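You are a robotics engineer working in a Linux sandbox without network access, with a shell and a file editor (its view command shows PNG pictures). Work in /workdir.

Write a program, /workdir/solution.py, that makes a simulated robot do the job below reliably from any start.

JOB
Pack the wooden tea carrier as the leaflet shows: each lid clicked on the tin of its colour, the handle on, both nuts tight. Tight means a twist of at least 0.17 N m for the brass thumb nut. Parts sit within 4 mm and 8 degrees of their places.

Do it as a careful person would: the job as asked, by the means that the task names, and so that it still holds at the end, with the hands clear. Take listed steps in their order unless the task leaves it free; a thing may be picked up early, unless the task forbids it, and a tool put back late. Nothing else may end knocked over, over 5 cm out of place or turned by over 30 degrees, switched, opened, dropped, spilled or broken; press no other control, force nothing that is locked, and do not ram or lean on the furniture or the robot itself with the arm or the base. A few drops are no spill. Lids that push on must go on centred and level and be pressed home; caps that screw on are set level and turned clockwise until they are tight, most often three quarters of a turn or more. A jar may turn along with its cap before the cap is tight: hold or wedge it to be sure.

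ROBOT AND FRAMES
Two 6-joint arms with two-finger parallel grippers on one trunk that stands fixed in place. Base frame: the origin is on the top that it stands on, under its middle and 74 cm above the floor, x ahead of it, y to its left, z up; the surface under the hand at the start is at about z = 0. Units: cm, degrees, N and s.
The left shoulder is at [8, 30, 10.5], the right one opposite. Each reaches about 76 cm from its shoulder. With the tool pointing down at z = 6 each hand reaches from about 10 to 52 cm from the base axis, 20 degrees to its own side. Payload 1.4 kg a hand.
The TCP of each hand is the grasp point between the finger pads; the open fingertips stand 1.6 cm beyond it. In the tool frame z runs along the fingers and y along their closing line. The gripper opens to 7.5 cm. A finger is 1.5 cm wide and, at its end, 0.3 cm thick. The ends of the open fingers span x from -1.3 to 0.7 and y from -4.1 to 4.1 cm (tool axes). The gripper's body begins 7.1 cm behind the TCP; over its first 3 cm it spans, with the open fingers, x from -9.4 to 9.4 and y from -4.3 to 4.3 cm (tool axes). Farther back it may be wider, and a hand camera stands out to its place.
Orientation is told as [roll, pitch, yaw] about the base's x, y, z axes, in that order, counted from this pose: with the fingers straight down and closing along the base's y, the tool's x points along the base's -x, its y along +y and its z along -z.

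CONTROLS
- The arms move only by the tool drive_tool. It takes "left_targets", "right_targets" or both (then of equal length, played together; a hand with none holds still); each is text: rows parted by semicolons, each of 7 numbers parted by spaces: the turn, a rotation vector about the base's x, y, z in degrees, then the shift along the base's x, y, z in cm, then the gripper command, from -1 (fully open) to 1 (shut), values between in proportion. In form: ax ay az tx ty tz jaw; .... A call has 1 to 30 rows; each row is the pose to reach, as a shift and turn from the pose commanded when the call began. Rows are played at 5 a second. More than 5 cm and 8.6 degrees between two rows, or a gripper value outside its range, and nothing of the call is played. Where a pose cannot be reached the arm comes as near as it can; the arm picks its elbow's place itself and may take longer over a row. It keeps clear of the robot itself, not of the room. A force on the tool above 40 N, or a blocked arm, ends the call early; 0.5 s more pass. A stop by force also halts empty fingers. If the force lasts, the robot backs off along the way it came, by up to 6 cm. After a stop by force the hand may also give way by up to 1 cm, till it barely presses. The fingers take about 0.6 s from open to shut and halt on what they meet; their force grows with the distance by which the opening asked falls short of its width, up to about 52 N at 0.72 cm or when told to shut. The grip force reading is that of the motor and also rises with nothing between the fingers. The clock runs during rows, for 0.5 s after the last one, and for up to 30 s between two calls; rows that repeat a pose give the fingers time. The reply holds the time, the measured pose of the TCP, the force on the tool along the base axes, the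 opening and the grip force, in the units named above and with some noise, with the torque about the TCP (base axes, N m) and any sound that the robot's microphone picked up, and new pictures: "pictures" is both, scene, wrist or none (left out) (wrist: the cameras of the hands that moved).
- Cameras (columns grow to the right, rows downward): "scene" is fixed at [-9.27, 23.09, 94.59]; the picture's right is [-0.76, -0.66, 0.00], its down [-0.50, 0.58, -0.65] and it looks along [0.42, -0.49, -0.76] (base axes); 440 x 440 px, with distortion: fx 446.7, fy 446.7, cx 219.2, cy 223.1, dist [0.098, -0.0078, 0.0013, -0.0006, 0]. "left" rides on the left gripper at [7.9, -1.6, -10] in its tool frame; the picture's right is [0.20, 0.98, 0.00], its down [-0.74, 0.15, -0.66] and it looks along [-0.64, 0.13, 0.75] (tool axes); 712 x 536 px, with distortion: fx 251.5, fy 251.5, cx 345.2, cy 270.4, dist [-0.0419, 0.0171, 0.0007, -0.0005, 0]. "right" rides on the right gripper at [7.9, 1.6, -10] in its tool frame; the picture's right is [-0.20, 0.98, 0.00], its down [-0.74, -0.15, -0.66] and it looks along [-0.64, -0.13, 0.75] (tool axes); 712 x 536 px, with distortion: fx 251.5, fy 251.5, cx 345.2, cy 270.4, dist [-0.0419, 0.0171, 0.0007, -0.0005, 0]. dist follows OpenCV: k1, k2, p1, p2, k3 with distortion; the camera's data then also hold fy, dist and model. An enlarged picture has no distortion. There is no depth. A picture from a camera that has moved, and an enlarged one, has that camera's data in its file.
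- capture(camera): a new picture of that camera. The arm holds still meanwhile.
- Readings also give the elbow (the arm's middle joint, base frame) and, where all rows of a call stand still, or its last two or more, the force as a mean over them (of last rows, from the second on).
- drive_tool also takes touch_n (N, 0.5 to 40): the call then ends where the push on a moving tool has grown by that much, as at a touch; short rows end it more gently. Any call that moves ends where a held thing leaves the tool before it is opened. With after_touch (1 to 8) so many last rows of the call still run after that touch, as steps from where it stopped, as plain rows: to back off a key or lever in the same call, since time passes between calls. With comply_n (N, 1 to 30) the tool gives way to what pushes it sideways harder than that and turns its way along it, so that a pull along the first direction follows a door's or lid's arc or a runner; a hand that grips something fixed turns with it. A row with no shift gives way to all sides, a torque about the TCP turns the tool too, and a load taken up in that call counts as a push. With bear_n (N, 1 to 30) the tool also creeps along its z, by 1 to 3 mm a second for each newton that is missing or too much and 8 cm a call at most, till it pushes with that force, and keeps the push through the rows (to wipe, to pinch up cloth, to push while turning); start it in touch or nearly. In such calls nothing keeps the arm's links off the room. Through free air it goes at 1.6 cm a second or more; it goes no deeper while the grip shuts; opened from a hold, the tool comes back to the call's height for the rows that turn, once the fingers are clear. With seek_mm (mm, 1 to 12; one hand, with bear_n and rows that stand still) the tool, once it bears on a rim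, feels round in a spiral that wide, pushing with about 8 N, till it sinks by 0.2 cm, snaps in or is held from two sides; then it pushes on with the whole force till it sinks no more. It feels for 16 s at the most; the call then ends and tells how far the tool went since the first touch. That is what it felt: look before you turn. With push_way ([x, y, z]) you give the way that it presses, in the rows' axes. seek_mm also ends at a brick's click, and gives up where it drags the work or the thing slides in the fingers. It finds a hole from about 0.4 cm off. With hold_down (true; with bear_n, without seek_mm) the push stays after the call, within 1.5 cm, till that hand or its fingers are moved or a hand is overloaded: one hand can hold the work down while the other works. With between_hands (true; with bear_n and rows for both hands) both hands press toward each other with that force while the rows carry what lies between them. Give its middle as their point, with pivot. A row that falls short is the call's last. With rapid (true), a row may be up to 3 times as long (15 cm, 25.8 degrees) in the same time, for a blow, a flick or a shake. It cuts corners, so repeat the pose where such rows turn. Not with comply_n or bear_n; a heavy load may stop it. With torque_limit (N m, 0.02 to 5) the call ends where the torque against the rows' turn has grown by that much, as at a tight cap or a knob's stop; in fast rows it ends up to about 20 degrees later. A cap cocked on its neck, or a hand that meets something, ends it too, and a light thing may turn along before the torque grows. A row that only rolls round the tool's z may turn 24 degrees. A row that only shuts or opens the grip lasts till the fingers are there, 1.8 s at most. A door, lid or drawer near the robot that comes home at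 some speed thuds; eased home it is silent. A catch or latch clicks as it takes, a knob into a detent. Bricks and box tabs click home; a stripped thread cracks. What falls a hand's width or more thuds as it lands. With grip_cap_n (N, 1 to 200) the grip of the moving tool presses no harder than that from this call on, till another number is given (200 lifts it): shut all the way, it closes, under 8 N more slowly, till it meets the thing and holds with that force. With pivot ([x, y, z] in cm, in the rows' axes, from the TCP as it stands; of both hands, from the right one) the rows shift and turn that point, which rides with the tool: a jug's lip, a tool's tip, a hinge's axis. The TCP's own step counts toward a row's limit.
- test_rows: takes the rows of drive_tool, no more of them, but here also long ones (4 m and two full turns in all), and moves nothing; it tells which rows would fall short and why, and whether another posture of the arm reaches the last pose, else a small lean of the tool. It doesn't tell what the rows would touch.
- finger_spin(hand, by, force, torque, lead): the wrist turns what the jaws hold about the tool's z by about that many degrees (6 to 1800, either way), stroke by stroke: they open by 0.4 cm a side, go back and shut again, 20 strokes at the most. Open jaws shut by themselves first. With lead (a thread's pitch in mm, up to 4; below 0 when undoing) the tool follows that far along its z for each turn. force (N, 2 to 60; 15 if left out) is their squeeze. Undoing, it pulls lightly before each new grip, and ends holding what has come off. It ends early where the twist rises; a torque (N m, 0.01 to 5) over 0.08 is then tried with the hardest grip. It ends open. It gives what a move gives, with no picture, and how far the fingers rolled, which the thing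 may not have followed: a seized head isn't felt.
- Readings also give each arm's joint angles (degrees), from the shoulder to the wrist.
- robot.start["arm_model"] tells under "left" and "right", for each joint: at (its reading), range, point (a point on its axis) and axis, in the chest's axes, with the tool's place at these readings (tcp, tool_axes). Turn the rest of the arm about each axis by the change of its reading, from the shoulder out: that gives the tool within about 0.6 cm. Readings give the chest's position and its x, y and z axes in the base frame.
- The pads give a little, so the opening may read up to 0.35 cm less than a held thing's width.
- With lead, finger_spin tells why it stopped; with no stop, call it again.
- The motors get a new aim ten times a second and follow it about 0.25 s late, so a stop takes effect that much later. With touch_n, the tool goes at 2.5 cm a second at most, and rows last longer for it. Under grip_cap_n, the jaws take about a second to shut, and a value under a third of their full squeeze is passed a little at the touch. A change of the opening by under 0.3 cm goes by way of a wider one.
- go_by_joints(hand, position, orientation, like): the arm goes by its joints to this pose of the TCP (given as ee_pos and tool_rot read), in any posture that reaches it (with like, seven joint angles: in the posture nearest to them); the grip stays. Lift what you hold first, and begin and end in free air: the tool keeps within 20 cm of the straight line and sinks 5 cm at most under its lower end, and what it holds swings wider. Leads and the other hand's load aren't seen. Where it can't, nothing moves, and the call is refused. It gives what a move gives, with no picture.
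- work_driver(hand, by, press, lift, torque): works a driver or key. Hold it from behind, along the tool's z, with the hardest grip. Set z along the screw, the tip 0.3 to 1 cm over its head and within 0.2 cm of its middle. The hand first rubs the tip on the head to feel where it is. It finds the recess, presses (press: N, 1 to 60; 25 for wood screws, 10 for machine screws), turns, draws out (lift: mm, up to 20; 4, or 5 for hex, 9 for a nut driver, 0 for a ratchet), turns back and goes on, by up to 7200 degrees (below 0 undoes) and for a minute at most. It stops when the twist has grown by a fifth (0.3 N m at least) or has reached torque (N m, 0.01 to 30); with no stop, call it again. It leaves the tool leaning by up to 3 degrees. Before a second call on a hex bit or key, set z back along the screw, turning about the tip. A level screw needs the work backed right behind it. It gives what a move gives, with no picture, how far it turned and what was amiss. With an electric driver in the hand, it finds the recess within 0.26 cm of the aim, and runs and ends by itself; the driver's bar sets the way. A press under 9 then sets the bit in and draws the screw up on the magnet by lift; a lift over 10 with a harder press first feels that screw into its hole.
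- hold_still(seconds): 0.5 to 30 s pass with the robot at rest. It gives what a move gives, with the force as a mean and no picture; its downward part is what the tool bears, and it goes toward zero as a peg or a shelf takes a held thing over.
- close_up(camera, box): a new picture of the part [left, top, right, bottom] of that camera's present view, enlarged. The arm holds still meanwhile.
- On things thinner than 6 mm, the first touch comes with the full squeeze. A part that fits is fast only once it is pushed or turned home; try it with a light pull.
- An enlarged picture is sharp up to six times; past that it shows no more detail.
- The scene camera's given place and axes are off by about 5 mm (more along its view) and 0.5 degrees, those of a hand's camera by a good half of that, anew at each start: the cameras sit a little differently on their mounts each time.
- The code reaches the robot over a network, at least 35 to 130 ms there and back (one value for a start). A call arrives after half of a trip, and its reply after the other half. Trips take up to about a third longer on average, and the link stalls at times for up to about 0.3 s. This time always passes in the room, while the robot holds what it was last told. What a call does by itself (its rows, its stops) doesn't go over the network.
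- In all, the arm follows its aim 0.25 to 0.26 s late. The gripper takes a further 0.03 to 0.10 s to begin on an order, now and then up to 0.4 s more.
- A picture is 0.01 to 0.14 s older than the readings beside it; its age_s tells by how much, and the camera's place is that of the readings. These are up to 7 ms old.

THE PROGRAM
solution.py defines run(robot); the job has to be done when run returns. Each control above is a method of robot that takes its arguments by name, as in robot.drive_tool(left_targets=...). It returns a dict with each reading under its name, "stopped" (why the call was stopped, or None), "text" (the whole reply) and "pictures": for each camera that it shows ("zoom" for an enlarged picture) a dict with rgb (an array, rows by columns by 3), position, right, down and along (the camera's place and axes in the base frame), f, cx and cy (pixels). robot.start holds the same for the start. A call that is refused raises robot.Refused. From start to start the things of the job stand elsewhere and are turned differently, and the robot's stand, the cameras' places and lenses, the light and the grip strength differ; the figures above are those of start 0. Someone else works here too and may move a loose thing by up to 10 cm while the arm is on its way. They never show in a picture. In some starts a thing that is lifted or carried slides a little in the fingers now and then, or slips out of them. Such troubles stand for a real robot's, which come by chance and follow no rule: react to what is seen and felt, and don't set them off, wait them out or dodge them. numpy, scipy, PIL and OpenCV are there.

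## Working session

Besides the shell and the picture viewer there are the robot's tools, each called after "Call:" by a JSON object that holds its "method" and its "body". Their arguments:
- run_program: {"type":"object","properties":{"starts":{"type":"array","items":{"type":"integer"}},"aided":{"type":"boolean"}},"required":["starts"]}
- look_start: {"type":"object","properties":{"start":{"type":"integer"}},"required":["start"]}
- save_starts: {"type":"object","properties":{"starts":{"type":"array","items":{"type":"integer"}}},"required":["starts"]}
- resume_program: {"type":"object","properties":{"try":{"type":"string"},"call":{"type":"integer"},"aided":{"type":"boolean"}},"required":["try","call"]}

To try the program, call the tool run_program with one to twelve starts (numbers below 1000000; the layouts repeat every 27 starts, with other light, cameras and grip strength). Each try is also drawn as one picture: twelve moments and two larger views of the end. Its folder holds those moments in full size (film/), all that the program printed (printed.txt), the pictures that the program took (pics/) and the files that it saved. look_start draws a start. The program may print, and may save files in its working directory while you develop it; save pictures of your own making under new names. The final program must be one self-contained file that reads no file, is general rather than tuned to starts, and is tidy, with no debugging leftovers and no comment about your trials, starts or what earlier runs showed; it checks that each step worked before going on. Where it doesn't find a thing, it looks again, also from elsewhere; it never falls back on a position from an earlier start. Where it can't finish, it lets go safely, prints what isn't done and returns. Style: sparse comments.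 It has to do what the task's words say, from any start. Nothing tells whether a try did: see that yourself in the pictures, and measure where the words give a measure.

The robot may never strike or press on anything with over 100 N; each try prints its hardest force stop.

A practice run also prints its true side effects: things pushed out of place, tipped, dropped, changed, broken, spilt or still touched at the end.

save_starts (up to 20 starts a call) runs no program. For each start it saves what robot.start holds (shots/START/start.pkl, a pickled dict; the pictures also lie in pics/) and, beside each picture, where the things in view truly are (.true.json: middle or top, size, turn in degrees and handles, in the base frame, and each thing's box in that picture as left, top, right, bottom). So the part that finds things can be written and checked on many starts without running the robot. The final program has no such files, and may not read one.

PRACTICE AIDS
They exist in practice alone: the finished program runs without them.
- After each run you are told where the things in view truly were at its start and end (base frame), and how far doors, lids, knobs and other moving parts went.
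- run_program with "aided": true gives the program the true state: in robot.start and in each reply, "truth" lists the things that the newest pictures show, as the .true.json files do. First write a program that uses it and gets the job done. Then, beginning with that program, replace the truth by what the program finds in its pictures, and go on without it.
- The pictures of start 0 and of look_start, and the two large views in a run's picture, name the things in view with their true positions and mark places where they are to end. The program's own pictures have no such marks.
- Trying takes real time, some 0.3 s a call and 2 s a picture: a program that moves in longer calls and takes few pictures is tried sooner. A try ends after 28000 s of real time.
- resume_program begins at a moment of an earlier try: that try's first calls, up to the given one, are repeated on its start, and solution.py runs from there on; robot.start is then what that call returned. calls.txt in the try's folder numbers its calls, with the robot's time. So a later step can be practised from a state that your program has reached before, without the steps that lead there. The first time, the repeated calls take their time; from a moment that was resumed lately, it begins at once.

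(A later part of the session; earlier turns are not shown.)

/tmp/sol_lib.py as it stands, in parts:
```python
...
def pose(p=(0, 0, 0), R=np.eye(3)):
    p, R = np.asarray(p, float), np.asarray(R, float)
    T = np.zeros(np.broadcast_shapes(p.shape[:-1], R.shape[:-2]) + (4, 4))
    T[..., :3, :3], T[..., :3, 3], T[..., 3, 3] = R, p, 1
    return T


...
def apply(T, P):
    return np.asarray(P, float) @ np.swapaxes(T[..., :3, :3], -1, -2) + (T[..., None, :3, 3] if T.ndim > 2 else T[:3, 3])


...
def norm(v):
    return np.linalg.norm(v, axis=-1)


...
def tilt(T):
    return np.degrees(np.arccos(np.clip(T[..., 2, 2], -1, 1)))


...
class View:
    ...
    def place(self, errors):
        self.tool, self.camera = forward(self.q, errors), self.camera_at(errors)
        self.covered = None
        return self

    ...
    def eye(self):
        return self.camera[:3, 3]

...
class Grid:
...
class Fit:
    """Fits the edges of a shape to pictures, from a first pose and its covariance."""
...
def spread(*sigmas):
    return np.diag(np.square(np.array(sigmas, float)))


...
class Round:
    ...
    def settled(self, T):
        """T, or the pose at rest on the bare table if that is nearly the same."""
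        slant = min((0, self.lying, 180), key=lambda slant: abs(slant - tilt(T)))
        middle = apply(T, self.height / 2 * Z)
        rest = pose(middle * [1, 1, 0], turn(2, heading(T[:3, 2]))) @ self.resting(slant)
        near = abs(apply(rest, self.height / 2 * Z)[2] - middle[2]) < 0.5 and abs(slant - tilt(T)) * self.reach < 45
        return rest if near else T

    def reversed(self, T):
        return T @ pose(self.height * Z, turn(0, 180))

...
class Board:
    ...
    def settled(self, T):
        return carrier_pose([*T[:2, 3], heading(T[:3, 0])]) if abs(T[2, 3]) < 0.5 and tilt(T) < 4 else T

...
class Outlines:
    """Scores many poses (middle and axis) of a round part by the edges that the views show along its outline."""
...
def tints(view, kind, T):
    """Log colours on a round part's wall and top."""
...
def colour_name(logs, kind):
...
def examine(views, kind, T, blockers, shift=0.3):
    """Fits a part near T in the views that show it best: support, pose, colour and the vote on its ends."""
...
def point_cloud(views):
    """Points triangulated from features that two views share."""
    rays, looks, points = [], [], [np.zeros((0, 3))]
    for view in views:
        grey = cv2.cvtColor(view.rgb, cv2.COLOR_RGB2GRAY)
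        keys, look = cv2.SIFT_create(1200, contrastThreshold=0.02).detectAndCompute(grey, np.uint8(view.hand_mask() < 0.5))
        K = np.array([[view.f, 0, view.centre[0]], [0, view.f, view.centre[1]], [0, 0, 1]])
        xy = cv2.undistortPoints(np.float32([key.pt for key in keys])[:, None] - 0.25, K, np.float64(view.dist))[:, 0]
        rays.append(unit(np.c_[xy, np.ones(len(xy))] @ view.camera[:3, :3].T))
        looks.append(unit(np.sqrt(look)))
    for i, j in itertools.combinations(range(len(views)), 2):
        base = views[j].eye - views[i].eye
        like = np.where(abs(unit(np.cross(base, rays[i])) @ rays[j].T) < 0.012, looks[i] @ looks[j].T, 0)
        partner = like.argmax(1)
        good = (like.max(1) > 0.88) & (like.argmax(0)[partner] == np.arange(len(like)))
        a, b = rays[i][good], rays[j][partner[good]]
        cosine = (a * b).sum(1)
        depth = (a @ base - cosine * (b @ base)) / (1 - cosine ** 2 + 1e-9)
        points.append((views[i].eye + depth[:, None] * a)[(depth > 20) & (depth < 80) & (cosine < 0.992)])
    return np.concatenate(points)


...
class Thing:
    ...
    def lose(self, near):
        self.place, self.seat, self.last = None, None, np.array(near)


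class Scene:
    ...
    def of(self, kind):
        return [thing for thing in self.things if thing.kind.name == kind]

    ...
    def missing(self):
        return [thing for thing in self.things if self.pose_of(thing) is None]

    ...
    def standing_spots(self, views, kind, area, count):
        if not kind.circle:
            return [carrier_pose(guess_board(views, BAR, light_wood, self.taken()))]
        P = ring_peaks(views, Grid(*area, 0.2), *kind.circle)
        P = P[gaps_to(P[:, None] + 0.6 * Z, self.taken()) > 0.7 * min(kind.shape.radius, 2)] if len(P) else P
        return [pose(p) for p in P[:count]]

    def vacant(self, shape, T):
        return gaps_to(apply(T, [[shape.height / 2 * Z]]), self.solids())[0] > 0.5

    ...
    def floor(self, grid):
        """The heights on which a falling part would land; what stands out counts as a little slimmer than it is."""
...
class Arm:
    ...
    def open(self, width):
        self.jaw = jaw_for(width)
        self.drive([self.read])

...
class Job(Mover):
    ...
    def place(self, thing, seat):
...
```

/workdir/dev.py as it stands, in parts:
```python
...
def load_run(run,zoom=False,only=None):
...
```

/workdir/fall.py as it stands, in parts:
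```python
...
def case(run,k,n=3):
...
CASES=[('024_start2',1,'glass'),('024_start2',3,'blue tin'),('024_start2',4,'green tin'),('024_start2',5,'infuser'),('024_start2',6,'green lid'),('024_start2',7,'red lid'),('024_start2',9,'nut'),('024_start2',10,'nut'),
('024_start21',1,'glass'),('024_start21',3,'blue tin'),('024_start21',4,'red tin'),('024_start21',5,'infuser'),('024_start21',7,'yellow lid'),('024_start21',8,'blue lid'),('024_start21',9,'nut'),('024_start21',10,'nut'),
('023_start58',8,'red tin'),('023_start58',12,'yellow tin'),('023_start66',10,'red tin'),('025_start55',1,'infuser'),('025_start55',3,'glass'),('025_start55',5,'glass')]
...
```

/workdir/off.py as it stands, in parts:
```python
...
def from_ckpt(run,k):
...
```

```bash
cd /workdir && cat src/b_view.py | sed -n 95,203p; cat src/c_shapes.py | sed -n 1,148p
```

```text
        return cv2.remap(self.smooth, uv, None, cv2.INTER_LINEAR, borderMode=cv2.BORDER_REPLICATE), valid

    def table_colour(self):
        if self.white is None:
            image, valid = self.plane(Grid(self.eye[:2] - 35, self.eye[:2] + 35, 1.0), 0)
            self.white = np.percentile(image[valid > 0] if valid.any() else self.smooth.reshape(-1, 3), 70, axis=0) + 3
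        return self.white

    def logs(self, P):
        """Log colours at the points, against the table's."""
        return np.log((self.sample(self.smooth, self.project(P)) + 3) / self.table_colour())


class Grid:
    def __init__(self, low, high, cell):
        self.low, self.cell = np.array(low, float), cell
        count = np.ceil((high - self.low) / (4 * cell)).astype(int)
        self.size = tuple(4 * count)
        self.knots = self.at(np.stack(np.meshgrid(*map(np.arange, count)), -1) * 4 + 1.5)
        self.points = self.at(np.stack(np.meshgrid(*map(np.arange, self.size)), -1))

    def at(self, index):
        return np.concatenate([self.low + self.cell * index, 0 * index[..., :1]], -1)

    def lookup(self, values, P):
        index = np.clip(((P[..., :2] - self.low) / self.cell).round().astype(int), 0, np.array(self.size) - 1)
        return values[index[..., 1], index[..., 0]]

    def offsets(self, radius):
        n = int(radius / self.cell) + 1
        return np.stack(np.meshgrid(*[np.arange(-n, n + 1) * self.cell] * 2), -1)


def convolve(image, kernel):
    return cv2.filter2D(np.float32(image), -1, np.float32(kernel), borderType=cv2.BORDER_CONSTANT)


def camera_pose(picture):
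    u, _, v = np.linalg.svd(np.array([picture["right"], picture["down"], picture["along"]]).T)
    return pose(picture["position"], u @ v)


class Fit:
    """Fits the edges of a shape to pictures, from a first pose and its covariance."""

    def __init__(self, views, shape, start, cov, reach, blockers=(), seed=None):
        self.pose = start if seed is None else seed
        prior = np.linalg.inv(cov)
        self.info = np.zeros((6, 6))
        while True:
            finest = True
            rows = []
            for view in views:
                scale = view.f / norm(self.pose[:3, 3] - view.eye)
                least = 1.6 + view.f / 600
                finest &= reach * scale <= least
                rows.append(self.measure(view, shape, max(least, reach * scale), blockers))
            J, offset, weight, scale, found = (np.concatenate(r) for r in zip(*rows))
            self.expected = len(found)
            if found.sum() < 8:
                self.support, self.count = 0.0, 0
                break
            gap, step = difference(self.pose, start), np.zeros(6)
            for shrink in (1.0, 0.7, 0.5, 0.35, 0.35):
                miss = (offset - J @ step) / (shrink * scale)
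                w = found * weight / (1 + miss ** 2) ** 2 / (0.5 * scale) ** 2 * min(1.0, 150 / found.sum())
                self.info = J.T @ (w[:, None] * J)
                step = np.linalg.solve(self.info + prior, J.T @ (w * offset) - prior @ gap)
            self.pose = nudged(self.pose, step)
            good = found & (abs(offset - J @ step) < 0.45 * scale)
            self.count, self.support = good.sum(), (good * weight).sum() / weight.sum()
            if finest and (reach < 0.02 or abs(J @ step).mean() < 0.15):
                break
            reach *= 0.62
        self.cov = np.linalg.inv(self.info + prior)
        gap = difference(self.pose, start)
        self.surprise = np.sqrt(gap @ prior @ gap)

    def measure(self, view, shape, reach, blockers):
        P, tangent, sign, weight = shape.edges(apply(inverse(self.pose), view.eye))
        P, tangent = apply(self.pose, P), tangent @ self.pose[:3, :3].T
        keep = view.shows(P) & ~hidden(P, view.eye, blockers) if len(P) else []
        if np.sum(keep) == 0:
            return np.zeros((0, 6)), np.zeros(0), np.zeros(0), np.zeros(0), np.zeros(0, bool)
        P, tangent, sign, weight = P[keep], tangent[keep], sign[keep], weight[keep]
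        offset, normal, contrast = view.find_edges(P, tangent, sign, reach)
        uv = view.project(P)
        G = np.stack([((view.project(P + 0.01 * e) - uv) * normal).sum(1) * 100 for e in (X, Y, Z)], 1)
        J = np.c_[G, np.radians(np.cross(P - self.pose[:3, 3], G))]
        return J, offset, weight, np.full(len(P), reach), contrast > 0.012


def hidden(P, eye, blockers):
    out = np.zeros(len(P), bool)
    for shape, T in blockers:
        back = inverse(T)
        out |= shape.hides(apply(back, P), apply(back, eye), 0.12)
    return out


def spread(*sigmas):
    return np.diag(np.square(np.array(sigmas, float)))


def edge_set(parts):
    parts = [(P, np.broadcast_to(t, P.shape), np.full(len(P), s), np.full(len(P), w)) for P, t, s, w in parts]
    return tuple(np.concatenate(column) for column in zip(*parts))


# ---------------------------------------------------------------- the parts

class Round:
    """A turned part. Its outline runs from the foot up as (r, z, weight of a line seen there)."""

    def __init__(self, outline, sides=1.0, foot=1.0, shoulder=None, lying=90):
        self.outline = np.array(outline, float)
        self.sides, self.foot, self.lying = sides, foot, lying
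        self.radius, self.height = self.outline[:, 0].max(), self.outline[-1, 1]
        self.reach = np.hypot(self.radius, self.height)
        self.columns = [(self.radius, shoulder or self.height)]
        if shoulder:
            self.columns.append((self.outline[self.outline[:, 1] > shoulder, 0].max(), self.height))

    def radius_at(self, z):
        return np.interp(z, self.outline[:, 1], self.outline[:, 0])

    def resting(self, slant):
        """Its pose when it touches the table at this slant, with its middle over the origin."""
        R = turn(1, slant)
        lowest = (self.outline[:, 1] * R[2, 2] - self.outline[:, 0] * abs(R[2, 0])).min()
        return pose([-self.height / 2 * R[0, 2], 0, -lowest], R)

    def settled(self, T):
        """T, or the pose at rest on the bare table if that is nearly the same."""
        slant = min((0, self.lying, 180), key=lambda slant: abs(slant - tilt(T)))
        middle = apply(T, self.height / 2 * Z)
        rest = pose(middle * [1, 1, 0], turn(2, heading(T[:3, 2]))) @ self.resting(slant)
        near = abs(apply(rest, self.height / 2 * Z)[2] - middle[2]) < 0.5 and abs(slant - tilt(T)) * self.reach < 45
        return rest if near else T

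    def reversed(self, T):
        return T @ pose(self.height * Z, turn(0, 180))

    def hides(self, P, eye, margin):
        z = np.linspace(0, self.height, int(self.height / 0.25) + 2)
        ray = eye - P
        share = (z - P[:, 2:]) / np.where(abs(ray[:, 2:]) < 1e-6, 1e-6, ray[:, 2:])
        r = norm(P[:, None, :2] + share[..., None] * ray[:, None, :2])
        return ((share > 0.004) & (share < 1) & (r < self.radius_at(z) + margin)).any(1)

    def edges(self, eye):
        r, z, line = self.outline.T
        normals = np.r_[[[0, -1]], unit(np.c_[np.diff(z), -np.diff(r)]), [[0, 1]]]
        u = ring(max(24, int(28 * self.radius)))
        parts = []
        for i in range(len(r)):
            P = r[i] * u + z[i] * Z
            below, above = (((n[0] * u + n[1] * Z) * (eye - P)).sum(1) > 0 for n in normals[i:i + 2])
            parts.append((P[below != above], np.cross(Z, u)[below != above], 0, self.foot if z[i] < 0.3 else 1.0))
            if line[i]:
                parts.append((P[below & above], np.cross(Z, u)[below & above], 0, line[i]))
        for i, (out, up) in enumerate(normals[1:-1]):
            cosine = (r[i] - up / max(out, 1e-6) * (eye[2] - z[i])) / max(norm(eye[:2]), 1e-6)
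            n = int(np.hypot(r[i + 1] - r[i], z[i + 1] - z[i]) / 0.25)
            if abs(cosine) < 1 and n:
                for side in (-1, 1):
                    d = turn(2, heading(eye) + side * np.degrees(np.arccos(cosine))) @ X
                    a, b = r[i] * d + z[i] * Z, r[i + 1] * d + z[i + 1] * Z
                    parts.append((a + (np.arange(n)[:, None] + 0.5) / n * (b - a), unit(b - a), 0, self.sides))
        edges = edge_set(parts)
        seen = ~self.hides(edges[0], eye, -0.04)
        return tuple(e[seen] for e in edges)

    def distance(self, P):
        r, z = np.hypot(P[..., 0], P[..., 1]), P[..., 2]
        return np.min([corner_gap(r - radius, np.maximum(-z, z - top)) for radius, top in self.columns], 0)

    def skin(self):
        return np.concatenate([radius * ring(20) + z * Z for radius, top in self.columns
                               for z in np.linspace(0, top, int(top / 1.2) + 2)] + [self.radius / 2 * ring(6)])


def corner_gap(a, b):
    return np.hypot(np.maximum(a, 0), np.maximum(b, 0)) + np.minimum(np.maximum(a, b), 0)


def line_points(a, b, spacing=0.35):
    n = max(2, int(norm(b - a) / spacing))
    return a + (np.arange(n)[:, None] + 0.5) / n * (b - a)


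class Board:
    """A rectangular board with round pockets (x, y, r); shade is 1 if it is darker than all around it, else 0."""

    def __init__(self, length, width, height, pockets, floor, shade):
        self.half, self.height = np.array([length / 2, width / 2]), height
        self.pockets, self.floor, self.shade = np.array(pockets), floor, shade
        self.radius = self.reach = norm(self.half)

    def settled(self, T):
        return carrier_pose([*T[:2, 3], heading(T[:3, 0])]) if abs(T[2, 3]) < 0.5 and tilt(T) < 4 else T

    def hides(self, P, eye, margin):
        out = np.zeros(len(P), bool)
        for z in (0, self.height / 2, self.height):
            share = (z - P[:, 2:]) / (eye[2] - P[:, 2:])
            out |= (share[:, 0] > 0.004) & (abs(P[:, :2] + share * (eye - P)[:, :2]) < self.half + margin).all(1)
        return out

    def edges(self, eye):
        parts, top = [], self.height * Z
        corners = np.c_[np.array([[1, 1], [-1, 1], [-1, -1], [1, -1]]) * self.half, np.zeros(4)]
        for a, b in zip(corners, np.roll(corners, -1, 0)):
            along = unit(b - a)
            facing = (eye - a) @ np.cross(along, Z) / eye[2]
            if facing < 0:
                parts.append((line_points(a, b) + top, along, self.shade, 1.0))
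            elif facing > 0.2:
                parts += [(line_points(a, b) + top, along, -self.shade, 0.3),
                          (line_points(a, b), along, self.shade, 0.1 if self.shade else 0.6)]
        for x, y, r in self.pockets:
            u = ring(int(20 * r) + 16)
            rim, tangent = [x, y, self.height] + r * u, np.cross(Z, u)
            ray = rim - eye
            facing = (ray * u).sum(1) / -ray[:, 2]
            seen = (facing > 0.2) | (self.floor == 0)
            parts.append((rim[seen], tangent[seen], 1, 1.0))
            foot = rim - (self.height - self.floor) * Z
            through = foot + (eye - foot) * (self.height - self.floor) / (eye[2] - self.floor)
            seen = (facing > 0.25) & (norm(through[:, :2] - [x, y]) < r - 0.3)
            parts.append((foot[seen], tangent[seen], -1, 0.5))
        return edge_set(parts)

    def distance(self, P):
        flat = corner_gap(abs(P[..., 0]) - self.half[0], abs(P[..., 1]) - self.half[1])
        return corner_gap(flat, np.maximum(-P[..., 2], P[..., 2] - self.height))

    def skin(self):
        return box_points((*-self.half, 0), (*self.half, self.height), 0.8)


PITCH, ROW, POST_X, DECK, POCKET_FLOOR, THREAD = 6.2, 4.1, 9.3, 2.5, 0.72, 0.1
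SEATS = {"infuser": [(-PITCH / 2, 0)], "glass": [(i * PITCH, j * ROW) for i in (-2, -1, 0) for j in (-1, 1)],
         "handle": [(0, 0)], "nut": [(-POST_X, 0), (POST_X, 0)]}
TIN_SEATS = {"red": (PITCH, -ROW), "green": (2 * PITCH, -ROW), "blue": (PITCH, ROW), "yellow": (2 * PITCH, ROW)}
CARRIER = Board(31.6, 14.8, DECK, [(*s, 2.036) for s in SEATS["glass"]] + [(*s, 2.435) for s in TIN_SEATS.values()]
                + [(*SEATS["infuser"][0], 1.341)], POCKET_FLOOR, shade=1)
POST = Round([(0.61, DECK, 0), (0.61, 10.75, 0.5), (0.29, 10.76, 0), (0.29, 12.75, 0), (0.19, 12.85, 0.3)],
             foot=0, shoulder=10.75)
GLASS = Round([(1.75, 0, 0), (1.89, 0.25, 0), (1.935, 1.6, 0), (1.71, 4.1, 0), (2.0, 5.8, 0), (2.26, 7.03, 1),
               (2.35, 7.63, 1)], sides=0.6, foot=0.6, lying=86)
TIN = Round([(2.35, 0, 0), (2.35, 5.0, 1), (2.25, 5.01, 0), (2.24, 5.55, 0), (2.17, 5.7, 0.6)])
LID = Round([(2.3, 0, 0.6), (2.6, 0, 1), (2.6, 1.04, 0.3), (2.5, 1.19, 0.3)])
INFUSER = Round([(1.26, 0, 0), (1.26, 5.52, 0.6), (0.98, 5.8, 0), (0.69, 5.81, 1), (0.69, 7.62, 0), (0.55, 7.78, 0)],
                shoulder=5.8)
NUT = Round([(1.23, 0, 0.5), (1.22, 1.05, 0.4), (1.04, 1.31, 0.6)])
BAR = Board(21.6, 2.4, 1.3, [(-POST_X, 0, 0.38), (POST_X, 0, 0.38)], 0, shade=0)
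```

```bash
cd /workdir && cat ed.py; cat nt.sh; cat off.py; for r in runs/028_start* runs/027_start*; do echo $r; grep -h "twist" $r/notes.txt 2>/dev/null | awk '{print}' | tail -0; done; ls runs/028_start96
```

```text
def sub(f,a,b):
    f='/workdir/src/'+f; s=open(f).read(); assert s.count(a)==1,(f,a,s.count(a)); open(f,'w').write(s.replace(a,b))
def between(f,a,b,new):
    f='/workdir/src/'+f; s=open(f).read(); assert s.count(a)==1,(f,a,s.count(a)); i=s.index(a); j=s.index(b,i); open(f,'w').write(s[:i]+new+s[j:])
#!/bin/bash
# key lines of a run's notes
grep -nE "DROPPED|MISHAP|CHECKPOINT|^pick|^put|^set down|righting|joint |  cand .*0\.[6-9]|regrip|shut|Traceback|heard|stopped|seated" $1/notes.txt | sed -n "${2:-1},${3:-\$}p" | cut -c1-${W:-170}
from dev import *
class ArmStub:
    def __init__(s, sc): s.scene=sc; s.q=np.array([0,-5,86,86,90,0.]); s.width=7.5
    def reaches(s,*a): return True
    @property
    def tool(s): return forward(s.q,s.scene.cal.errors)
def layout(s):
    T={}
    for c in ['scene','right','left']:
        for t in json.load(open(f'shots/{s}/pics/000_{c}.true.json'))['things']: T[(t['name'],tuple(t['centre']))]=t
    T=list(T.values())
    car=[t for t in T if 'carrier' in t['name']][0]
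    sc=Scene(); sc.cal=Calibration([*car['centre'][:2],car['yaw']])
    for t in T:
        for th in sc.things:
            if th.place is None and (th.name in t['name']) and 'gift' not in t['name']:
                th.place=carrier_pose([*t['centre'][:2],t['yaw']]); break
    xs=[T[0,3] for _,T in sc.solids()]; ys=[T[1,3] for _,T in sc.solids()]
    sc.walls=[(Wall((max(xs)+6,0,0),(-.947,0,.32)),pose()),(Wall((0,min(ys)-9.5,0),Y),pose())]
    return sc
def fake_job(sc):
    job=Job.__new__(Job); job.scene=sc; job.held=None; job.grip=None; job.arm=ArmStub(sc)
    return job
def from_ckpt(run,k):
    c=pickle.load(open(run+'/ckpt.pkl','rb'))[k]
    sc=Scene(); sc.cal.state, sc.cal.cov = c["state"], c["cov"]
    for t, d in zip(sc.things, c["things"]): vars(t).update(d)
    sc.walls = [(Wall(*w), pose()) for w in c["walls"]]
    if "leaf" in c:
        lf = Leaflets.__new__(Leaflets); vars(lf).update(c["leaf"], foot=Wall(**c["leaf"]["foot"])); sc.walls[0] = (lf, pose())
    cl = Clutter.__new__(Clutter); cl.grid, cl.gap = Grid(*TABLE, 0.4), np.float32(c["gap"]) / 20; sc.clutter = [(cl, pose())]
    return fake_job(sc)
runs/028_start100
runs/028_start101
runs/028_start96
runs/028_start97
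runs/028_start98
runs/028_start99
runs/027_start88
runs/027_start89
runs/027_start90
runs/027_start91
runs/027_start92
runs/027_start94
calls.txt
ckpt.pkl
film
film.png
log.pkl
notes.txt
pics
printed.txt
solution.py
```

```bash
cd /workdir && for r in runs/028_start96 runs/028_start97 runs/028_start98 runs/028_start99 runs/028_start101; do echo $r; grep -E "twist|stroke|CHECKPOINT" $r/notes.txt | awk '/twist/{gsub(/[\[\]]/," "); printf "%s ", $5; next} /stroke/{s=$2; if(0)print; last=$2; printf "(%s) ", $2; next} /CHECK/{printf "|"}' | sed 's/|\+/\n/g' | cut -c1-260; echo; done
```

```text
runs/028_start96

(0.62) (1.27) (1.91) (2.56) (3.2) (3.85) (4.49) (5.13) (5.78) 0.12 0.18 0.29 0.33 0.34 0.42 (5.9) 
(0.61) (1.22) (1.84) (2.46) (3.07) (3.69) (4.3) (4.91) (5.54) 0.12 0.2 0.3 0.3 0.34 0.39 (5.9) 

runs/028_start97

(0.63) (1.27) (1.9) (2.53) (3.17) (3.8) (4.43) (5.07) (5.7) 0.15 0.19 0.27 0.31 0.32 0.43 (5.9) 
(0.61) (1.24) (1.84) (2.46) (3.08) (3.7) (4.31) (4.94) (5.55) 0.13 0.25 0.29 0.33 0.42 (5.89) 

runs/028_start98

(0.61) (1.22) (1.84) (2.45) (3.06) (3.67) (4.28) (4.9) (5.51) 0.1 0.19 0.26 0.32 0.39 (5.94) 
(0.6) (1.22) (1.85) (2.47) (3.09) (3.71) (4.34) (4.96) (5.58) 0.13 0.24 0.24 0.22 0.41 (5.89) 

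runs/028_start99

(0.62) (1.22) (1.84) (2.44) (3.05) (3.66) (4.27) (4.88) (5.49) 0.18 0.19 0.29 0.34 0.27 0.35 0.38 (5.91) 
(0.61) (1.22) (1.83) (2.45) (3.06) (3.67) (4.28) (4.89) (5.5) 0.2 0.26 0.3 0.36 0.45 (5.9) 

runs/028_start101

(0.63) (1.27) (1.9) (2.53) (3.17) (3.8) (4.43) (5.07) (5.7) 0.12 0.19 0.23 0.34 0.31 0.36 0.41 (5.91) 
(0.62) (1.25) (1.87) (2.49) (3.12) (3.74) (4.36) (4.99) (5.61) 0.12 0.21 0.26 0.31 0.39 (5.9) 
```

```bash
cd /workdir && cat > t43.py <<'EOF'
from fall import *
def cands(sc,views,thing,area):
    kind, shape, blockers = thing.kind, thing.shape, sc.blockers()
    starts = sc.standing_spots(views, kind, area, 3)
    grid = Grid(*area, 0.35)
    peaks = Outlines(views, shape).peaks(grid, sc.floor(grid))
    starts = (S for T in itertools.chain(starts, peaks) if sc.vacant(shape, T) for S in (T, shape.reversed(T))
              if colour_name(np.concatenate([tints(view, kind, S) for view in views]), kind) == thing.colour)
    fits = [Fit(views, shape, T, spread(.4, .4, .4, 6, 6, 6), 0.6, blockers) for T in itertools.islice(starts, 14)]
    out=[]
    for fit in sorted(fits, key=lambda fit: -fit.support):
        if fit.support>0.45:
            S=shape.settled(fit.pose)
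            support, T, colour, vote = examine(views, kind, S, blockers)
            if support>0.55 and colour==thing.colour and sc.vacant(shape,T):
                m=apply(T,shape.height/2*Z)
                out.append((round(fit.support,2),int(fit.count),int(fit.expected),round(support,2),S is not fit.pose,m.round(1).tolist(),round(tilt(T)),round(norm(m[:2]-thing.last),1),round(vote,2)))
    return out
sol_lib.note=lambda *a:None
def one(i):
    if i<len(CASES):
        run,k,name=CASES[i]
        job,V=case(run,k); sc=job.scene; th=min([t for t in sc.missing() if t.name==name],key=lambda t:norm(t.last-V[0].eye[:2]))
        if (run,k)==('024_start21',10): [t for t in sc.of('nut') if t is not th][0].place=pose([34.4,-10.9,0])
    else:
        run='runs/028_start100'; name='infuser'; job=from_ckpt(run,2); sc=job.scene
        L,V=load_run(run,only={29,30,31}); V=[v.place(sc.cal.errors) for v in V if v]
        th=sc.of('infuser')[0]; th.lose([20,-52])
    print(i,run,name)
    for c in cands(sc,V,th,(th.last-18,th.last+18))[:7]: print('    ',*c,flush=True)
for i in map(int,sys.argv[1:]): one(i)
EOF
(python3 t43.py 22 0 1 2 3 4 5 6 7 8 9 10 > v/c1.txt 2>&1 &) ; python3 t43.py 11 12 13 14 15 16 17 19 20 21 > v/c2.txt 2>&1; sleep 20; cat v/c1.txt v/c2.txt | sed 's/np.float64//g'
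```

```text
22 runs/028_start100 infuser
     0.64 238 384 0.73 True [22.2, -53.0, 1.3] 90 2.4 0
0 024_start2 glass
     0.81 394 484 0.87 True [26.1, -66.9, 2.1] 86 8.3 0
1 024_start2 blue tin
     0.78 387 495 0.78 True [18.2, -55.6, 2.4] 90 8.1 1.58
     0.59 342 567 0.69 True [18.1, -55.5, 2.4] 90 8.0 -0.89
2 024_start2 green tin
     0.74 368 500 0.84 True [13.9, -78.0, 2.4] 90 8.8 1.95
     0.59 336 567 0.66 True [13.9, -77.8, 2.4] 90 8.6 -0.74
3 024_start2 infuser
     0.63 232 380 0.73 True [48.0, -10.6, 1.3] 90 3.0 0
     0.54 79 146 0.62 False [33.8, -29.3, 4.4] 151 21.1 0
4 024_start2 green lid
     0.67 391 569 0.75 True [10.8, -60.5, 0.6] 180 5.2 0.63
     0.66 318 504 0.81 True [10.7, -60.6, 0.6] 0 5.2 -0.77
     0.54 288 523 0.81 True [10.7, -60.6, 0.6] 0 5.2 -0.79
     0.51 293 560 0.56 False [10.8, -60.6, 0.5] 163 5.2 0.25
5 024_start2 red lid
     0.87 380 493 0.91 True [45.7, -46.1, 0.6] 0 3.9 0.58
     0.86 374 492 0.92 True [45.7, -46.1, 0.6] 0 3.9 0.59
     0.67 349 591 0.71 True [45.6, -46.1, 0.6] 180 3.9 -0.21
     0.67 348 586 0.7 True [45.6, -46.1, 0.6] 180 3.9 -0.21
6 024_start2 nut
     0.68 140 216 0.69 True [35.6, -6.5, 1.2] 90 3.7 -0.21
     0.61 130 243 0.69 True [35.5, -6.5, 1.2] 90 3.6 0.35
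7 024_start2 nut
     0.91 172 196 0.97 True [34.8, -61.6, 0.7] 180 5.1 -1.51
     0.89 169 195 0.97 True [34.8, -61.6, 0.7] 180 5.1 -1.53
     0.83 191 249 0.85 True [34.9, -61.7, 0.7] 0 5.1 0.89
     0.82 187 250 0.85 True [34.9, -61.7, 0.7] 0 5.1 0.9
8 024_start21 glass
     0.81 395 491 0.88 True [35.4, -52.2, 2.1] 86 8.5 0
9 024_start21 blue tin
     0.82 410 498 0.8 True [29.0, -48.9, 2.4] 90 4.6 1.69
     0.61 346 567 0.65 True [28.9, -48.9, 2.4] 90 4.5 -0.86
11 024_start21 infuser
     0.81 283 351 0.9 True [46.7, -18.4, 1.3] 90 5.8 0
     0.55 69 126 0.55 False [25.2, -36.0, 3.0] 124 24.6 0
12 024_start21 yellow lid
     0.72 411 572 0.74 True [37.9, -29.4, 0.6] 180 5.4 0.65
     0.72 411 572 0.74 True [37.9, -29.4, 0.6] 180 5.4 0.67
     0.7 332 499 0.55 True [38.0, -29.4, 0.6] 0 5.4 -0.26
     0.7 330 499 0.55 True [38.0, -29.4, 0.6] 0 5.4 -0.27
13 024_start21 blue lid
     0.82 352 473 0.85 False [39.6, -29.2, 1.4] 24 4.9 1.03
     0.66 383 626 0.7 False [39.6, -29.3, 1.4] 157 4.9 -0.58
14 024_start21 nut
     0.92 162 183 0.92 True [34.3, -11.0, 0.7] 180 3.1 -1.33
     0.91 159 186 0.92 True [34.3, -11.0, 0.7] 180 3.1 -1.33
     0.85 208 267 0.82 True [34.4, -10.9, 0.7] 0 3.1 0.95
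     0.85 205 265 0.84 True [34.4, -10.9, 0.7] 0 3.1 1.01
     0.61 116 215 0.81 False [34.5, -10.9, 0.4] 103 3.2 -0.1
     0.58 114 240 0.7 False [34.2, -10.8, 0.5] 84 3.0 0.32
15 024_start21 nut
     0.92 168 184 0.96 True [34.8, -16.3, 0.7] 180 8.4 1.4
     0.9 163 183 0.95 True [34.8, -16.3, 0.7] 180 8.4 1.4
     0.77 190 266 0.81 True [34.9, -16.2, 0.7] 0 8.4 -0.81
     0.75 186 266 0.81 True [34.9, -16.2, 0.7] 0 8.4 -0.81
16 023_start58 red tin
     0.89 318 359 0.93 True [12.8, -70.6, 2.8] 0 1.3 1.08
     0.88 316 360 0.93 True [12.8, -70.6, 2.8] 0 1.3 1.49
     0.72 266 371 0.72 False [12.8, -70.5, 2.3] 178 1.2 0.21
     0.65 238 364 0.68 True [12.7, -70.3, 2.8] 180 1.0 -0.3
17 023_start58 yellow tin
     0.76 358 470 0.85 True [10.9, -61.1, 2.4] 90 6.0 1.62
     0.62 321 511 0.71 True [11.0, -61.0, 2.4] 90 5.9 -0.95
19 025_start55 infuser
     0.73 301 427 0.76 True [41.8, -48.2, 1.3] 90 5.4 0
20 025_start55 glass
     0.78 288 370 0.86 True [43.6, -43.8, 2.1] 86 13.3 0
     0.63 121 215 0.63 False [52.2, -35.7, 11.1] 177 15.6 0
     0.58 197 384 0.68 False [48.0, -27.1, 11.1] 170 12.1 0
21 025_start55 glass
     0.83 464 565 0.87 False [35.7, -7.2, 2.8] 76 0.6 0
```

```bash
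cd /workdir && grep -nE "MISHAP|CHECKPOINT|^pick|^put|^set down|joint |  cand |peak|regrip|shut|locate|   grip" runs/028_start100/notes.txt | awk -F: '$1>60' | sed -n 1,70p | cut -c1-150
```

```text
82:   cand tin [ 38.71 -72.59   0.  ] 0 0 0.97 red
83:   cand tin [ 19.66 -62.21   0.  ] 0 0 0.96 yellow
84:   cand tin [ 30.06 -71.69   0.  ] 0 0 0.91 green
85:   cand tin [ 33.68 -53.     0.  ] 0 0 0.84 blue
86:   cand tin [ 42.14 -62.83   0.  ] 0 0 0.46 red
87:   cand tin [-13.13 -48.08   0.  ] 0 0 0.24 None
88:   cand tin [ 12.68 -31.32   0.  ] 0 0 0.2 None
89:   cand tin [ 3.91 -7.68  0.  ] 0 0 0.15 None
90:   cand tin [-12.83 -42.18   0.  ] 0 0 0.15 red
91:   cand tin [-13.35 -36.63   0.  ] 0 0 0.15 None
92:   cand tin [-11.18 -36.31   0.  ] 0 0 0.14 None
93:   cand tin [-12.43 -40.68   0.  ] 0 0 0.05 None
130:   cand lid [ 43.06 -64.24   0.  ] 0 0 0.94 red
131:   cand lid [ 47.18 -24.06   0.  ] 0 0 0.92 blue
132:   cand lid [ 29.61 -62.73   0.  ] 0 0 0.91 green
133:   cand lid [ 42.81 -45.95   0.  ] 0 0 0.88 yellow
134:   cand lid [49.39  2.15  0.  ] 0 0 0.39 None
135:   cand lid [59.34 15.16  0.  ] 0 0 0.37 green
136:   cand lid [25.78  8.55  0.  ] 0 0 0.34 green
137:   cand lid [42.46  8.41  0.  ] 0 0 0.33 green
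138:   cand lid [23.6   1.28  0.  ] 0 0 0.3 red
139:   cand lid [23.39 -3.31  0.  ] 0 0 0.29 red
140:   cand lid [23.44 -1.8   0.  ] 0 0 0.25 red
141:   cand lid [ 53.49 -65.41   0.  ] 0 0 0.24 yellow
142:   cand handle [30.29 -9.45  0.  ] 0 0 1.0 None
162:   cand nut [ 54.95 -65.08   0.  ] 0 0 0.85 yellow
163:   cand nut [ 45.06 -15.97   0.  ] 0 0 0.83 yellow
164:   cand nut [24.4  -3.03  0.  ] 0 0 0.33 red
165:   cand nut [ 10.04 -39.4    0.  ] 0 0 0.23 None
166:   cand nut [-13.66 -49.91   0.  ] 0 0 0.22 None
167:   cand nut [-13.61 -40.67   0.  ] 0 0 0.21 None
168:   cand nut [-13.97 -46.19   0.  ] 0 0 0.19 yellow
169:   cand nut [-13.87 -37.41   0.  ] 0 0 0.18 None
171:pick handle [30.29 -9.45] cost 0.34 q [ 38.  17. 110.  57.  89.  46.] [38. 11. 84. 87. 89. 46.]
173:   locate #16 handle 0.95 [-0.13 -0.    0.    0.    0.    0.19] vote 0
176:   locate #17 handle 0.92 [ 0.05 -0.05  0.    0.    0.   -0.16] vote 0
179:   shut 2.31 45.4 [-0.06 -0.03 -0.02 -0.08  0.11 -0.21]
180:set down 0 [0. 0. 0.] 83 0.11
181:put handle cost 0.11 q [-85.  10. 118.  55.  89.   2.] [-85.   4.  91.  87.  89.   2.]
183:   grip #18 0.85 54 [0.11 0.09 0.03 0.03 1.13 0.11]
185:put handle cost 0.06 q [-85.   9. 119.  54.  89.   2.] [-85.   4.  91.  87.  89.   2.]
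186:   grip #19 0.85 54 [-0.03 -0.01  0.03 -0.07 -0.6  -0.19]
189:CHECKPOINT 0 call 50 done 0
191:pick infuser [ 56.66 -56.66] cost 0.45 q [-27.  47.  59.  41.  90.   4.] [-27.  46.  37.  59.  90.   4.]
193:   locate #20 infuser 0.48 [ 0.11 -0.17  0.    0.    0.    0.  ] vote 0
194:   locate #20 infuser 0.84 [ 0.38 -0.41  0.    0.    0.    0.  ] vote 0
195:   locate #20 infuser 0.85 [ 0.4  -0.43  0.    0.    0.    0.  ] vote 0
198:   locate #21 infuser 0.87 [-0.04 -0.13  0.    0.    0.   -0.  ] vote 0
203:   shut 2.39 16.6 [ 0.08  0.02 -0.05 -0.12 -0.05  0.02]
204:set down 0 [0. 0. 0.] 200 0.18
205:put infuser cost 0.07 q [-46. -12. 136.  34. 114.  43.] [-45. -15. 112.  61. 114.  43.]
208:MISHAP the infuser slipped out
209:CHECKPOINT 1 call 63 done 0
213:      peak 0 0.44 [ 60.11 -59.96   1.13] [ 0.74 -0.67  0.02]
214:      peak 2 0.42 [ 67.79 -49.21   3.15] [ 0.84  0.12 -0.52]
215:      peak 4 0.4 [ 71.33 -55.28   3.35] [ 0.64 -0.46 -0.62]
216:      peak 5 0.4 [ 68.81 -50.06   2.42] [ 0.73 -0.49 -0.48]
217:      peak 6 0.4 [ 67.25 -51.84   3.53] [ 0.84  0.06 -0.53]
218:      peak 7 0.4 [ 68.68 -51.54   2.42] [ 0.44 -0.81 -0.38]
219:      peak 8 0.39 [ 68.38 -48.49   2.6 ] [ 0.49 -0.8  -0.34]
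220:   joint 0.63 [ 57.54 -57.56   1.11] 92 vote 0
221:   cand infuser [ 57.64 -57.51   1.26] 90 -44 0.81 black
223:pick infuser [ 57.64 -57.51] cost 8.68 q [-31.  56.  55.  29.  86.  21.] [-38.  50.  37.  43.  82.  16.]
225:   locate #26 infuser 0.89 [ 0.26 -0.12  0.   -0.   -0.    0.19] vote 0
226:   locate #26 infuser 0.89 [ 0.26 -0.12  0.    0.   -0.    0.2 ] vote 0
231:   shut 2.4 17.2 [ 0.13 -0.12 -0.01 -0.27 -0.56 -0.05]
232:set down 90 [-3.89  0.    1.31] 200 2.75
233:put infuser cost 0.41 q [-68.  -8. 142.  24.  54. -48.] [-68. -15. 113.  60.  54. -48.]
235:   grip #27 0.95 38 [ 0.01 -0.   -0.02 -0.15  0.03 -0.  ]
237:put infuser cost 0.41 q [-68.  -8. 142.  24.  54. -48.] [-68. -15. 113.  59.  54. -47.]
```

```bash
cd /workdir && sed -n 203,290p runs/028_start100/notes.txt | cut -c1-170
```

```text
   shut 2.39 16.6 [ 0.08  0.02 -0.05 -0.12 -0.05  0.02]
set down 0 [0. 0. 0.] 200 0.18
put infuser cost 0.07 q [-46. -12. 136.  34. 114.  43.] [-45. -15. 112.  61. 114.  43.]
   cross gap 3.0
   >> call 61 drive_tool t 135.8 [56.02, -55.97, 13.63] [-1.6, 1.3, -1.3] | stopped in row 10 (right hand): the held thing left the tool; the commanded pose is now the me
MISHAP the infuser slipped out
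CHECKPOINT 1 call 63 done 0
   cross gap 3.0
   cross gap 3.0
   cross gap 3.0
      peak 0 0.44 [ 60.11 -59.96   1.13] [ 0.74 -0.67  0.02]
      peak 2 0.42 [ 67.79 -49.21   3.15] [ 0.84  0.12 -0.52]
      peak 4 0.4 [ 71.33 -55.28   3.35] [ 0.64 -0.46 -0.62]
      peak 5 0.4 [ 68.81 -50.06   2.42] [ 0.73 -0.49 -0.48]
      peak 6 0.4 [ 67.25 -51.84   3.53] [ 0.84  0.06 -0.53]
      peak 7 0.4 [ 68.68 -51.54   2.42] [ 0.44 -0.81 -0.38]
      peak 8 0.39 [ 68.38 -48.49   2.6 ] [ 0.49 -0.8  -0.34]
   joint 0.63 [ 57.54 -57.56   1.11] 92 vote 0
   cand infuser [ 57.64 -57.51   1.26] 90 -44 0.81 black
   righting [ 0.    0.27  0.91  1.92  9.    9.    9.    9.    9.    9.    9.    9.    9.    9.   10.   10.    9.    9.    9.    9.    9.    9.    9.    9.    9.    2.94  
pick infuser [ 57.64 -57.51] cost 8.68 q [-31.  56.  55.  29.  86.  21.] [-38.  50.  37.  43.  82.  16.]
   cross gap 3.0
   locate #26 infuser 0.89 [ 0.26 -0.12  0.   -0.   -0.    0.19] vote 0
   locate #26 infuser 0.89 [ 0.26 -0.12  0.    0.   -0.    0.2 ] vote 0
         end #26 -1 0.08
      near nut 0.85
      settle [-0.02  0.   -0.5 ] 0.5
      settle [-0.01  0.01 -0.03] 0.4
   shut 2.4 17.2 [ 0.13 -0.12 -0.01 -0.27 -0.56 -0.05]
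set down 90 [-3.89  0.    1.31] 200 2.75
put infuser cost 0.41 q [-68.  -8. 142.  24.  54. -48.] [-68. -15. 113.  60.  54. -48.]
   cross gap 3.0
   grip #27 0.95 38 [ 0.01 -0.   -0.02 -0.15  0.03 -0.  ]
   carrier #27 0.93 347 [ 0.12 -0.18  0.01 -0.29 -0.18 -0.07] [0.05 0.03 0.03 0.09 0.14 0.15]
put infuser cost 0.41 q [-68.  -8. 142.  24.  54. -48.] [-68. -15. 113.  59.  54. -47.]
   grip #28 0.65 26 [-0.05  0.01 -0.06 -0.09  0.31 -0.  ]
   regrip 0.72 29 [-0.13 -0.03  0.33 -0.03 -2.06  0.  ]
   >> call 86 drive_tool t 196.9 [22.83, -51.6, 1.79] [-0.1, 0.0, -0.8] | stopped in row 7 (right hand): TOUCH
   >> call 87 drive_tool t 198.2 [22.81, -51.69, 1.77] [0.0, 0.2, -0.5] | stopped in row 3 (right hand): TOUCH
   >> call 88 drive_tool t 199.5 [22.89, -51.69, 1.77] [0.0, -0.3, 1.5] | stopped in row 3 (right hand): TOUCH
   cross gap 3.0
   cross gap 3.0
   cross gap 3.0
      peak 0 0.5 [ 22.3  -52.97   1.14] [ 0.98 -0.18  0.05]
      peak 1 0.49 [ 19.19 -63.75   4.44] [-0.12 -0.81 -0.57]
      peak 5 0.46 [ 35.18 -53.85   4.25] [ 0.77 -0.3  -0.56]
      peak 6 0.45 [ 32.63 -43.64   4.06] [ 0.65 -0.38 -0.66]
      peak 12 0.43 [ 33.65 -43.69   3.28] [ 0.84 -0.04 -0.54]
      peak 16 0.41 [ 33.31 -37.06   3.11] [ 0.63  0.5  -0.59]
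      peak 17 0.4 [ 32.11 -37.47   3.97] [ 0.63  0.57 -0.53]
      peak 20 0.4 [ 31.55 -37.75   4.81] [ 0.8   0.09 -0.6 ]
      peak 25 0.39 [ 20.8  -63.64   3.88] [ 0.56 -0.56 -0.61]
      peak 37 0.37 [ 30.5  -37.01   6.  ] [ 0.62 -0.29 -0.73]
   joint 0.66 [ 31.   -39.08   5.14] 124 vote 0
   cand infuser [ 31.03 -39.11   5.14] 124 44 0.67 black
   righting [ 9.    9.    9.    9.    9.    9.    9.    9.    9.    9.94 10.   11.35 12.75 14.13 15.46 16.75 16.46 15.6  14.54 13.44 12.3  11.14 10.    9.8   9.    9.    
   righting [ 9.    9.    9.    9.    9.    9.    9.    9.    9.    9.94 10.   11.35 12.75 14.13 15.46 16.75 16.46 15.6  14.54 13.44 12.3  11.14 10.    9.8   9.    9.    
   righting [ 9.    9.    9.    9.    9.    9.    9.    9.    9.    9.94 10.   11.35 12.75 14.13 15.46 16.75 16.46 15.6  14.54 13.44 12.3  11.14 10.    9.8   9.    9.    
   righting [ 9.    9.    9.    9.    9.    9.    9.    9.    9.    9.94 10.   11.35 12.75 14.13 15.46 16.75 16.46 15.6  14.54 13.44 12.3  11.14 10.    9.8   9.    9.    
   righting [ 9.    9.    9.    9.    9.    9.    9.    9.    9.    9.94 10.   11.35 12.75 14.13 15.46 16.75 16.46 15.6  14.54 13.44 12.3  11.14 10.    9.8   9.    9.    
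   righting [ 9.    9.    9.    9.    9.    9.    9.    9.    9.    9.94 10.   11.35 12.75 14.13 15.46 16.75 16.46 15.6  14.54 13.44 12.3  11.14 10.    9.8   9.    9.    
MISHAP the infuser can't be reached
CHECKPOINT 2 call 98 done 0
   righting [ 9.    9.    9.    9.    9.    9.    9.    9.    9.    9.94 10.   11.35 12.75 14.13 15.46 16.75 16.46 15.6  14.54 13.44 12.3  11.14 10.    9.8   9.    9.    
   righting [ 9.    9.    9.    9.    9.    9.    9.    9.    9.    9.94 10.   11.35 12.75 14.13 15.46 16.75 16.46 15.6  14.54 13.44 12.3  11.14 10.    9.8   9.    9.    
   righting [ 9.    9.    9.    9.    9.    9.    9.    9.    9.    9.94 10.   11.35 12.75 14.13 15.46 16.75 16.46 15.6  14.54 13.44 12.3  11.14 10.    9.8   9.    9.    
   righting [ 9.    9.    9.    9.    9.    9.    9.    9.    9.    9.94 10.   11.35 12.75 14.13 15.46 16.75 16.46 15.6  14.54 13.44 12.3  11.14 10.    9.8   9.    9.    
   righting [ 9.    9.    9.    9.    9.    9.    9.    9.    9.    9.94 10.   11.35 12.75 14.13 15.46 16.75 16.46 15.6  14.54 13.44 12.3  11.14 10.    9.8   9.    9.    
   righting [ 9.    9.    9.    9.    9.    9.    9.    9.    9.    9.94 10.   11.35 12.75 14.13 15.46 16.75 16.46 15.6  14.54 13.44 12.3  11.14 10.    9.8   9.    9.    
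MISHAP the infuser can't be reached
CHECKPOINT 3 call 101 done 0
   righting [ 9.    9.    9.    9.    9.    9.    9.    9.    9.    9.94 10.   11.35 12.75 14.13 15.46 16.75 16.46 15.6  14.54 13.44 12.3  11.14 10.    9.8   9.    9.    
   righting [ 9.    9.    9.    9.    9.    9.    9.    9.    9.    9.94 10.   11.35 12.75 14.13 15.46 16.75 16.46 15.6  14.54 13.44 12.3  11.14 10.    9.8   9.    9.    
   righting [ 9.    9.    9.    9.    9.    9.    9.    9.    9.    9.94 10.   11.35 12.75 14.13 15.46 16.75 16.46 15.6  14.54 13.44 12.3  11.14 10.    9.8   9.    9.    
   righting [ 9.    9.    9.    9.    9.    9.    9.    9.    9.    9.94 10.   11.35 12.75 14.13 15.46 16.75 16.46 15.6  14.54 13.44 12.3  11.14 10.    9.8   9.    9.    
   righting [ 9.    9.    9.    9.    9.    9.    9.    9.    9.    9.94 10.   11.35 12.75 14.13 15.46 16.75 16.46 15.6  14.54 13.44 12.3  11.14 10.    9.8   9.    9.    
   righting [ 9.    9.    9.    9.    9.    9.    9.    9.    9.    9.94 10.   11.35 12.75 14.13 15.46 16.75 16.46 15.6  14.54 13.44 12.3  11.14 10.    9.8   9.    9.    
MISHAP the infuser can't be reached
CHECKPOINT 4 call 104 done 0
   righting [ 9.    9.    9.    9.    9.    9.    9.    9.    9.    9.94 10.   11.35 12.75 14.13 15.46 16.75 16.46 15.6  14.54 13.44 12.3  11.14 10.    9.8   9.    9.    
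   righting [ 9.    9.    9.    9.    9.    9.    9.    9.    9.    9.94 10.   11.35 12.75 14.13 15.46 16.75 16.46 15.6  14.54 13.44 12.3  11.14 10.    9.8   9.    9.    
   righting [ 9.    9.    9.    9.    9.    9.    9.    9.    9.    9.94 10.   11.35 12.75 14.13 15.46 16.75 16.46 15.6  14.54 13.44 12.3  11.14 10.    9.8   9.    9.    
   righting [ 9.    9.    9.    9.    9.    9.    9.    9.    9.    9.94 10.   11.35 12.75 14.13 15.46 16.75 16.46 15.6  14.54 13.44 12.3  11.14 10.    9.8   9.    9.    
   righting [ 9.    9.    9.    9.    9.    9.    9.    9.    9.    9.94 10.   11.35 12.75 14.13 15.46 16.75 16.46 15.6  14.54 13.44 12.3  11.14 10.    9.8   9.    9.    
   righting [ 9.    9.    9.    9.    9.    9.    9.    9.    9.    9.94 10.   11.35 12.75 14.13 15.46 16.75 16.46 15.6  14.54 13.44 12.3  11.14 10.    9.8   9.    9.    
MISHAP the infuser can't be reached
CHECKPOINT 5 call 107 done 0
   righting [ 9.    9.    9.    9.    9.    9.    9.    9.    9.    9.94 10.   11.35 12.75 14.13 15.46 16.75 16.46 15.6  14.54 13.44 12.3  11.14 10.    9.8   9.    9.    
```

```bash
cd /workdir && cat ins.py; python3 ins.py 027 028 | cut -c1-150 | head -70
```

```text
import re,glob,sys,numpy as np
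for f in sorted(sum((glob.glob(f'runs/{p}_*/notes.txt') for p in sys.argv[1:]),[])):
    name=None; seq=[]
    for l in open(f):
        if l.startswith('put '): name=l.split(' cost')[0][4:]; q=l.split('q [')[1].split(']')[0]
        if l.startswith('   lower'):
            v=[float(x) for x in re.findall(r'-?\d+\.\d*',l)]; seq.append(v)
        if l.startswith('   inserted') or 'seated' in l:
            if seq and ('glass' in name or 'tin' in name or 'infuser' in name) and 'inserted' in l:
                hs=[v for v in seq if v[6]>4.5 and v[3]>0.4]
                if hs or len(seq)>4: print(f[5:17],name,q,'|',' '.join('%.2f(%.2f,%.2f)F%.0f'%(v[3],v[1],v[2],v[6]) for v in seq),l.strip()[8:])
            seq=[]
028_start96/ glass -38. -30. 136.  71.  92.  85. | 1.55(-0.06,0.08)F1 1.08(0.02,0.13)F1 0.71(0.68,0.49)F8  [0.24 0.1  1.03] 4.5
028_start96/ glass -38. -30. 136.  71.  92.  85. | 1.53(-0.00,0.07)F-0 1.02(0.09,0.08)F4 0.71(0.69,0.51)F7  [-0.63 -1.34 -0.43] 11.6
028_start97/ glass  59. -21. 131.  67.  90. -57. | 1.46(0.04,0.04)F0 1.04(0.09,0.05)F9 1.55(-0.03,-0.12)F0 1.09(-0.00,-0.04)F5 0.73(0.26,0.29)F10  [0.
028_start99/ glass  -3.  12. 102.  69.  89.  13. | 1.58(-0.04,-0.08)F-1 1.12(-0.01,-0.04)F0 1.50(-0.18,0.04)F-0 0.95(-0.13,-0.01)F0 0.43(-0.12,-0.01)F
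```

```bash
cd /workdir && python3 ins.py 027 028 | cut -c50-330; cat > ins2.py <<'EOF'
import re,glob,sys,numpy as np
D={}
for f in sorted(sum((glob.glob(f'runs/{p}_*/notes.txt') for p in sys.argv[1:]),[])):
    name=None; seq=[]
    for l in open(f):
        if l.startswith('put '): name=l.split(' cost')[0][4:].split()[-1]; seq=[]
        if l.startswith('   lower'): seq.append([float(x) for x in re.findall(r'-?\d+\.\d*',l)])
        if l.startswith('   inserted'):
            v=[float(x) for x in re.findall(r'-?\d+\.\d*',l)]
            if seq: D.setdefault(name,[]).append([max(np.hypot(s[1],s[2]) for s in seq),seq[-1][3],np.hypot(v[0],v[1]),v[2],v[3],seq[-1][6]])
            seq=[]
for k,v in D.items():
    v=np.array(v); print(k,len(v),'cols: maxlat, h, lat2, h2, tilt, F'); print(np.percentile(v,[0,10,50,90,97,100],axis=0).round(2))
EOF
python3 ins2.py 027 028
```

```text
| 1.55(-0.06,0.08)F1 1.08(0.02,0.13)F1 0.71(0.68,0.49)F8  [0.24 0.1  1.03] 4.5
| 1.53(-0.00,0.07)F-0 1.02(0.09,0.08)F4 0.71(0.69,0.51)F7  [-0.63 -1.34 -0.43] 11.6
| 1.46(0.04,0.04)F0 1.04(0.09,0.05)F9 1.55(-0.03,-0.12)F0 1.09(-0.00,-0.04)F5 0.73(0.26,0.29)F10  [0.22 0.23 0.87] 1.1
| 1.58(-0.04,-0.08)F-1 1.12(-0.01,-0.04)F0 1.50(-0.18,0.04)F-0 0.95(-0.13,-0.01)F0 0.43(-0.12,-0.01)F0 0.13(-0.14,-0.06)F1  [-0.21  0.06  0.24] 0.2
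infuser 11 cols: maxlat, h, lat2, h2, tilt, F
[[ 0.04 -0.01  0.02 -0.05  0.    0.1 ]
 [ 0.06  0.    0.06 -0.02  0.2   0.3 ]
 [ 0.08  0.05  0.08  0.08  0.5   0.5 ]
 [ 0.12  0.15  0.1   0.13  1.1   1.6 ]
 [ 0.14  0.18  0.12  0.22  1.17  1.88]
 [ 0.14  0.19  0.13  0.26  1.2   2.  ]]
glass 69 cols: maxlat, h, lat2, h2, tilt, F
[[ 0.04 -0.05  0.   -0.43  0.1  -2.3 ]
 [ 0.06  0.02  0.06  0.05  0.2  -0.32]
 [ 0.09  0.1   0.14  0.12  0.5   0.7 ]
 [ 0.15  0.19  0.22  0.26  1.1   2.76]
 [ 0.38  0.69  0.31  0.28  1.4   7.28]
 [ 0.86  0.73  1.48  1.03 11.6  10.5 ]]
tin 44 cols: maxlat, h, lat2, h2, tilt, F
[[ 0.02  0.04  0.01 -0.01  0.1  -0.8 ]
 [ 0.06  0.07  0.04  0.07  0.2  -0.3 ]
 [ 0.09  0.11  0.1   0.15  0.5   1.35]
 [ 0.14  0.16  0.16  0.19  1.4   5.08]
 [ 0.15  0.17  0.19  0.21  1.57  6.77]
 [ 0.17  0.17  0.24  0.22  1.7   7.7 ]]
handle 11 cols: maxlat, h, lat2, h2, tilt, F
[[ 0.05  0.02  0.02  0.    0.1  -1.4 ]
 [ 0.08  0.02  0.04  0.01  0.1  -0.6 ]
 [ 0.11  0.08  0.09  0.07  0.4   0.1 ]
 [ 0.13  0.19  0.13  0.16  1.3   0.9 ]
 [ 0.14  0.22  0.17  0.18  1.72  1.25]
 [ 0.14  0.23  0.19  0.19  1.9   1.4 ]]
```

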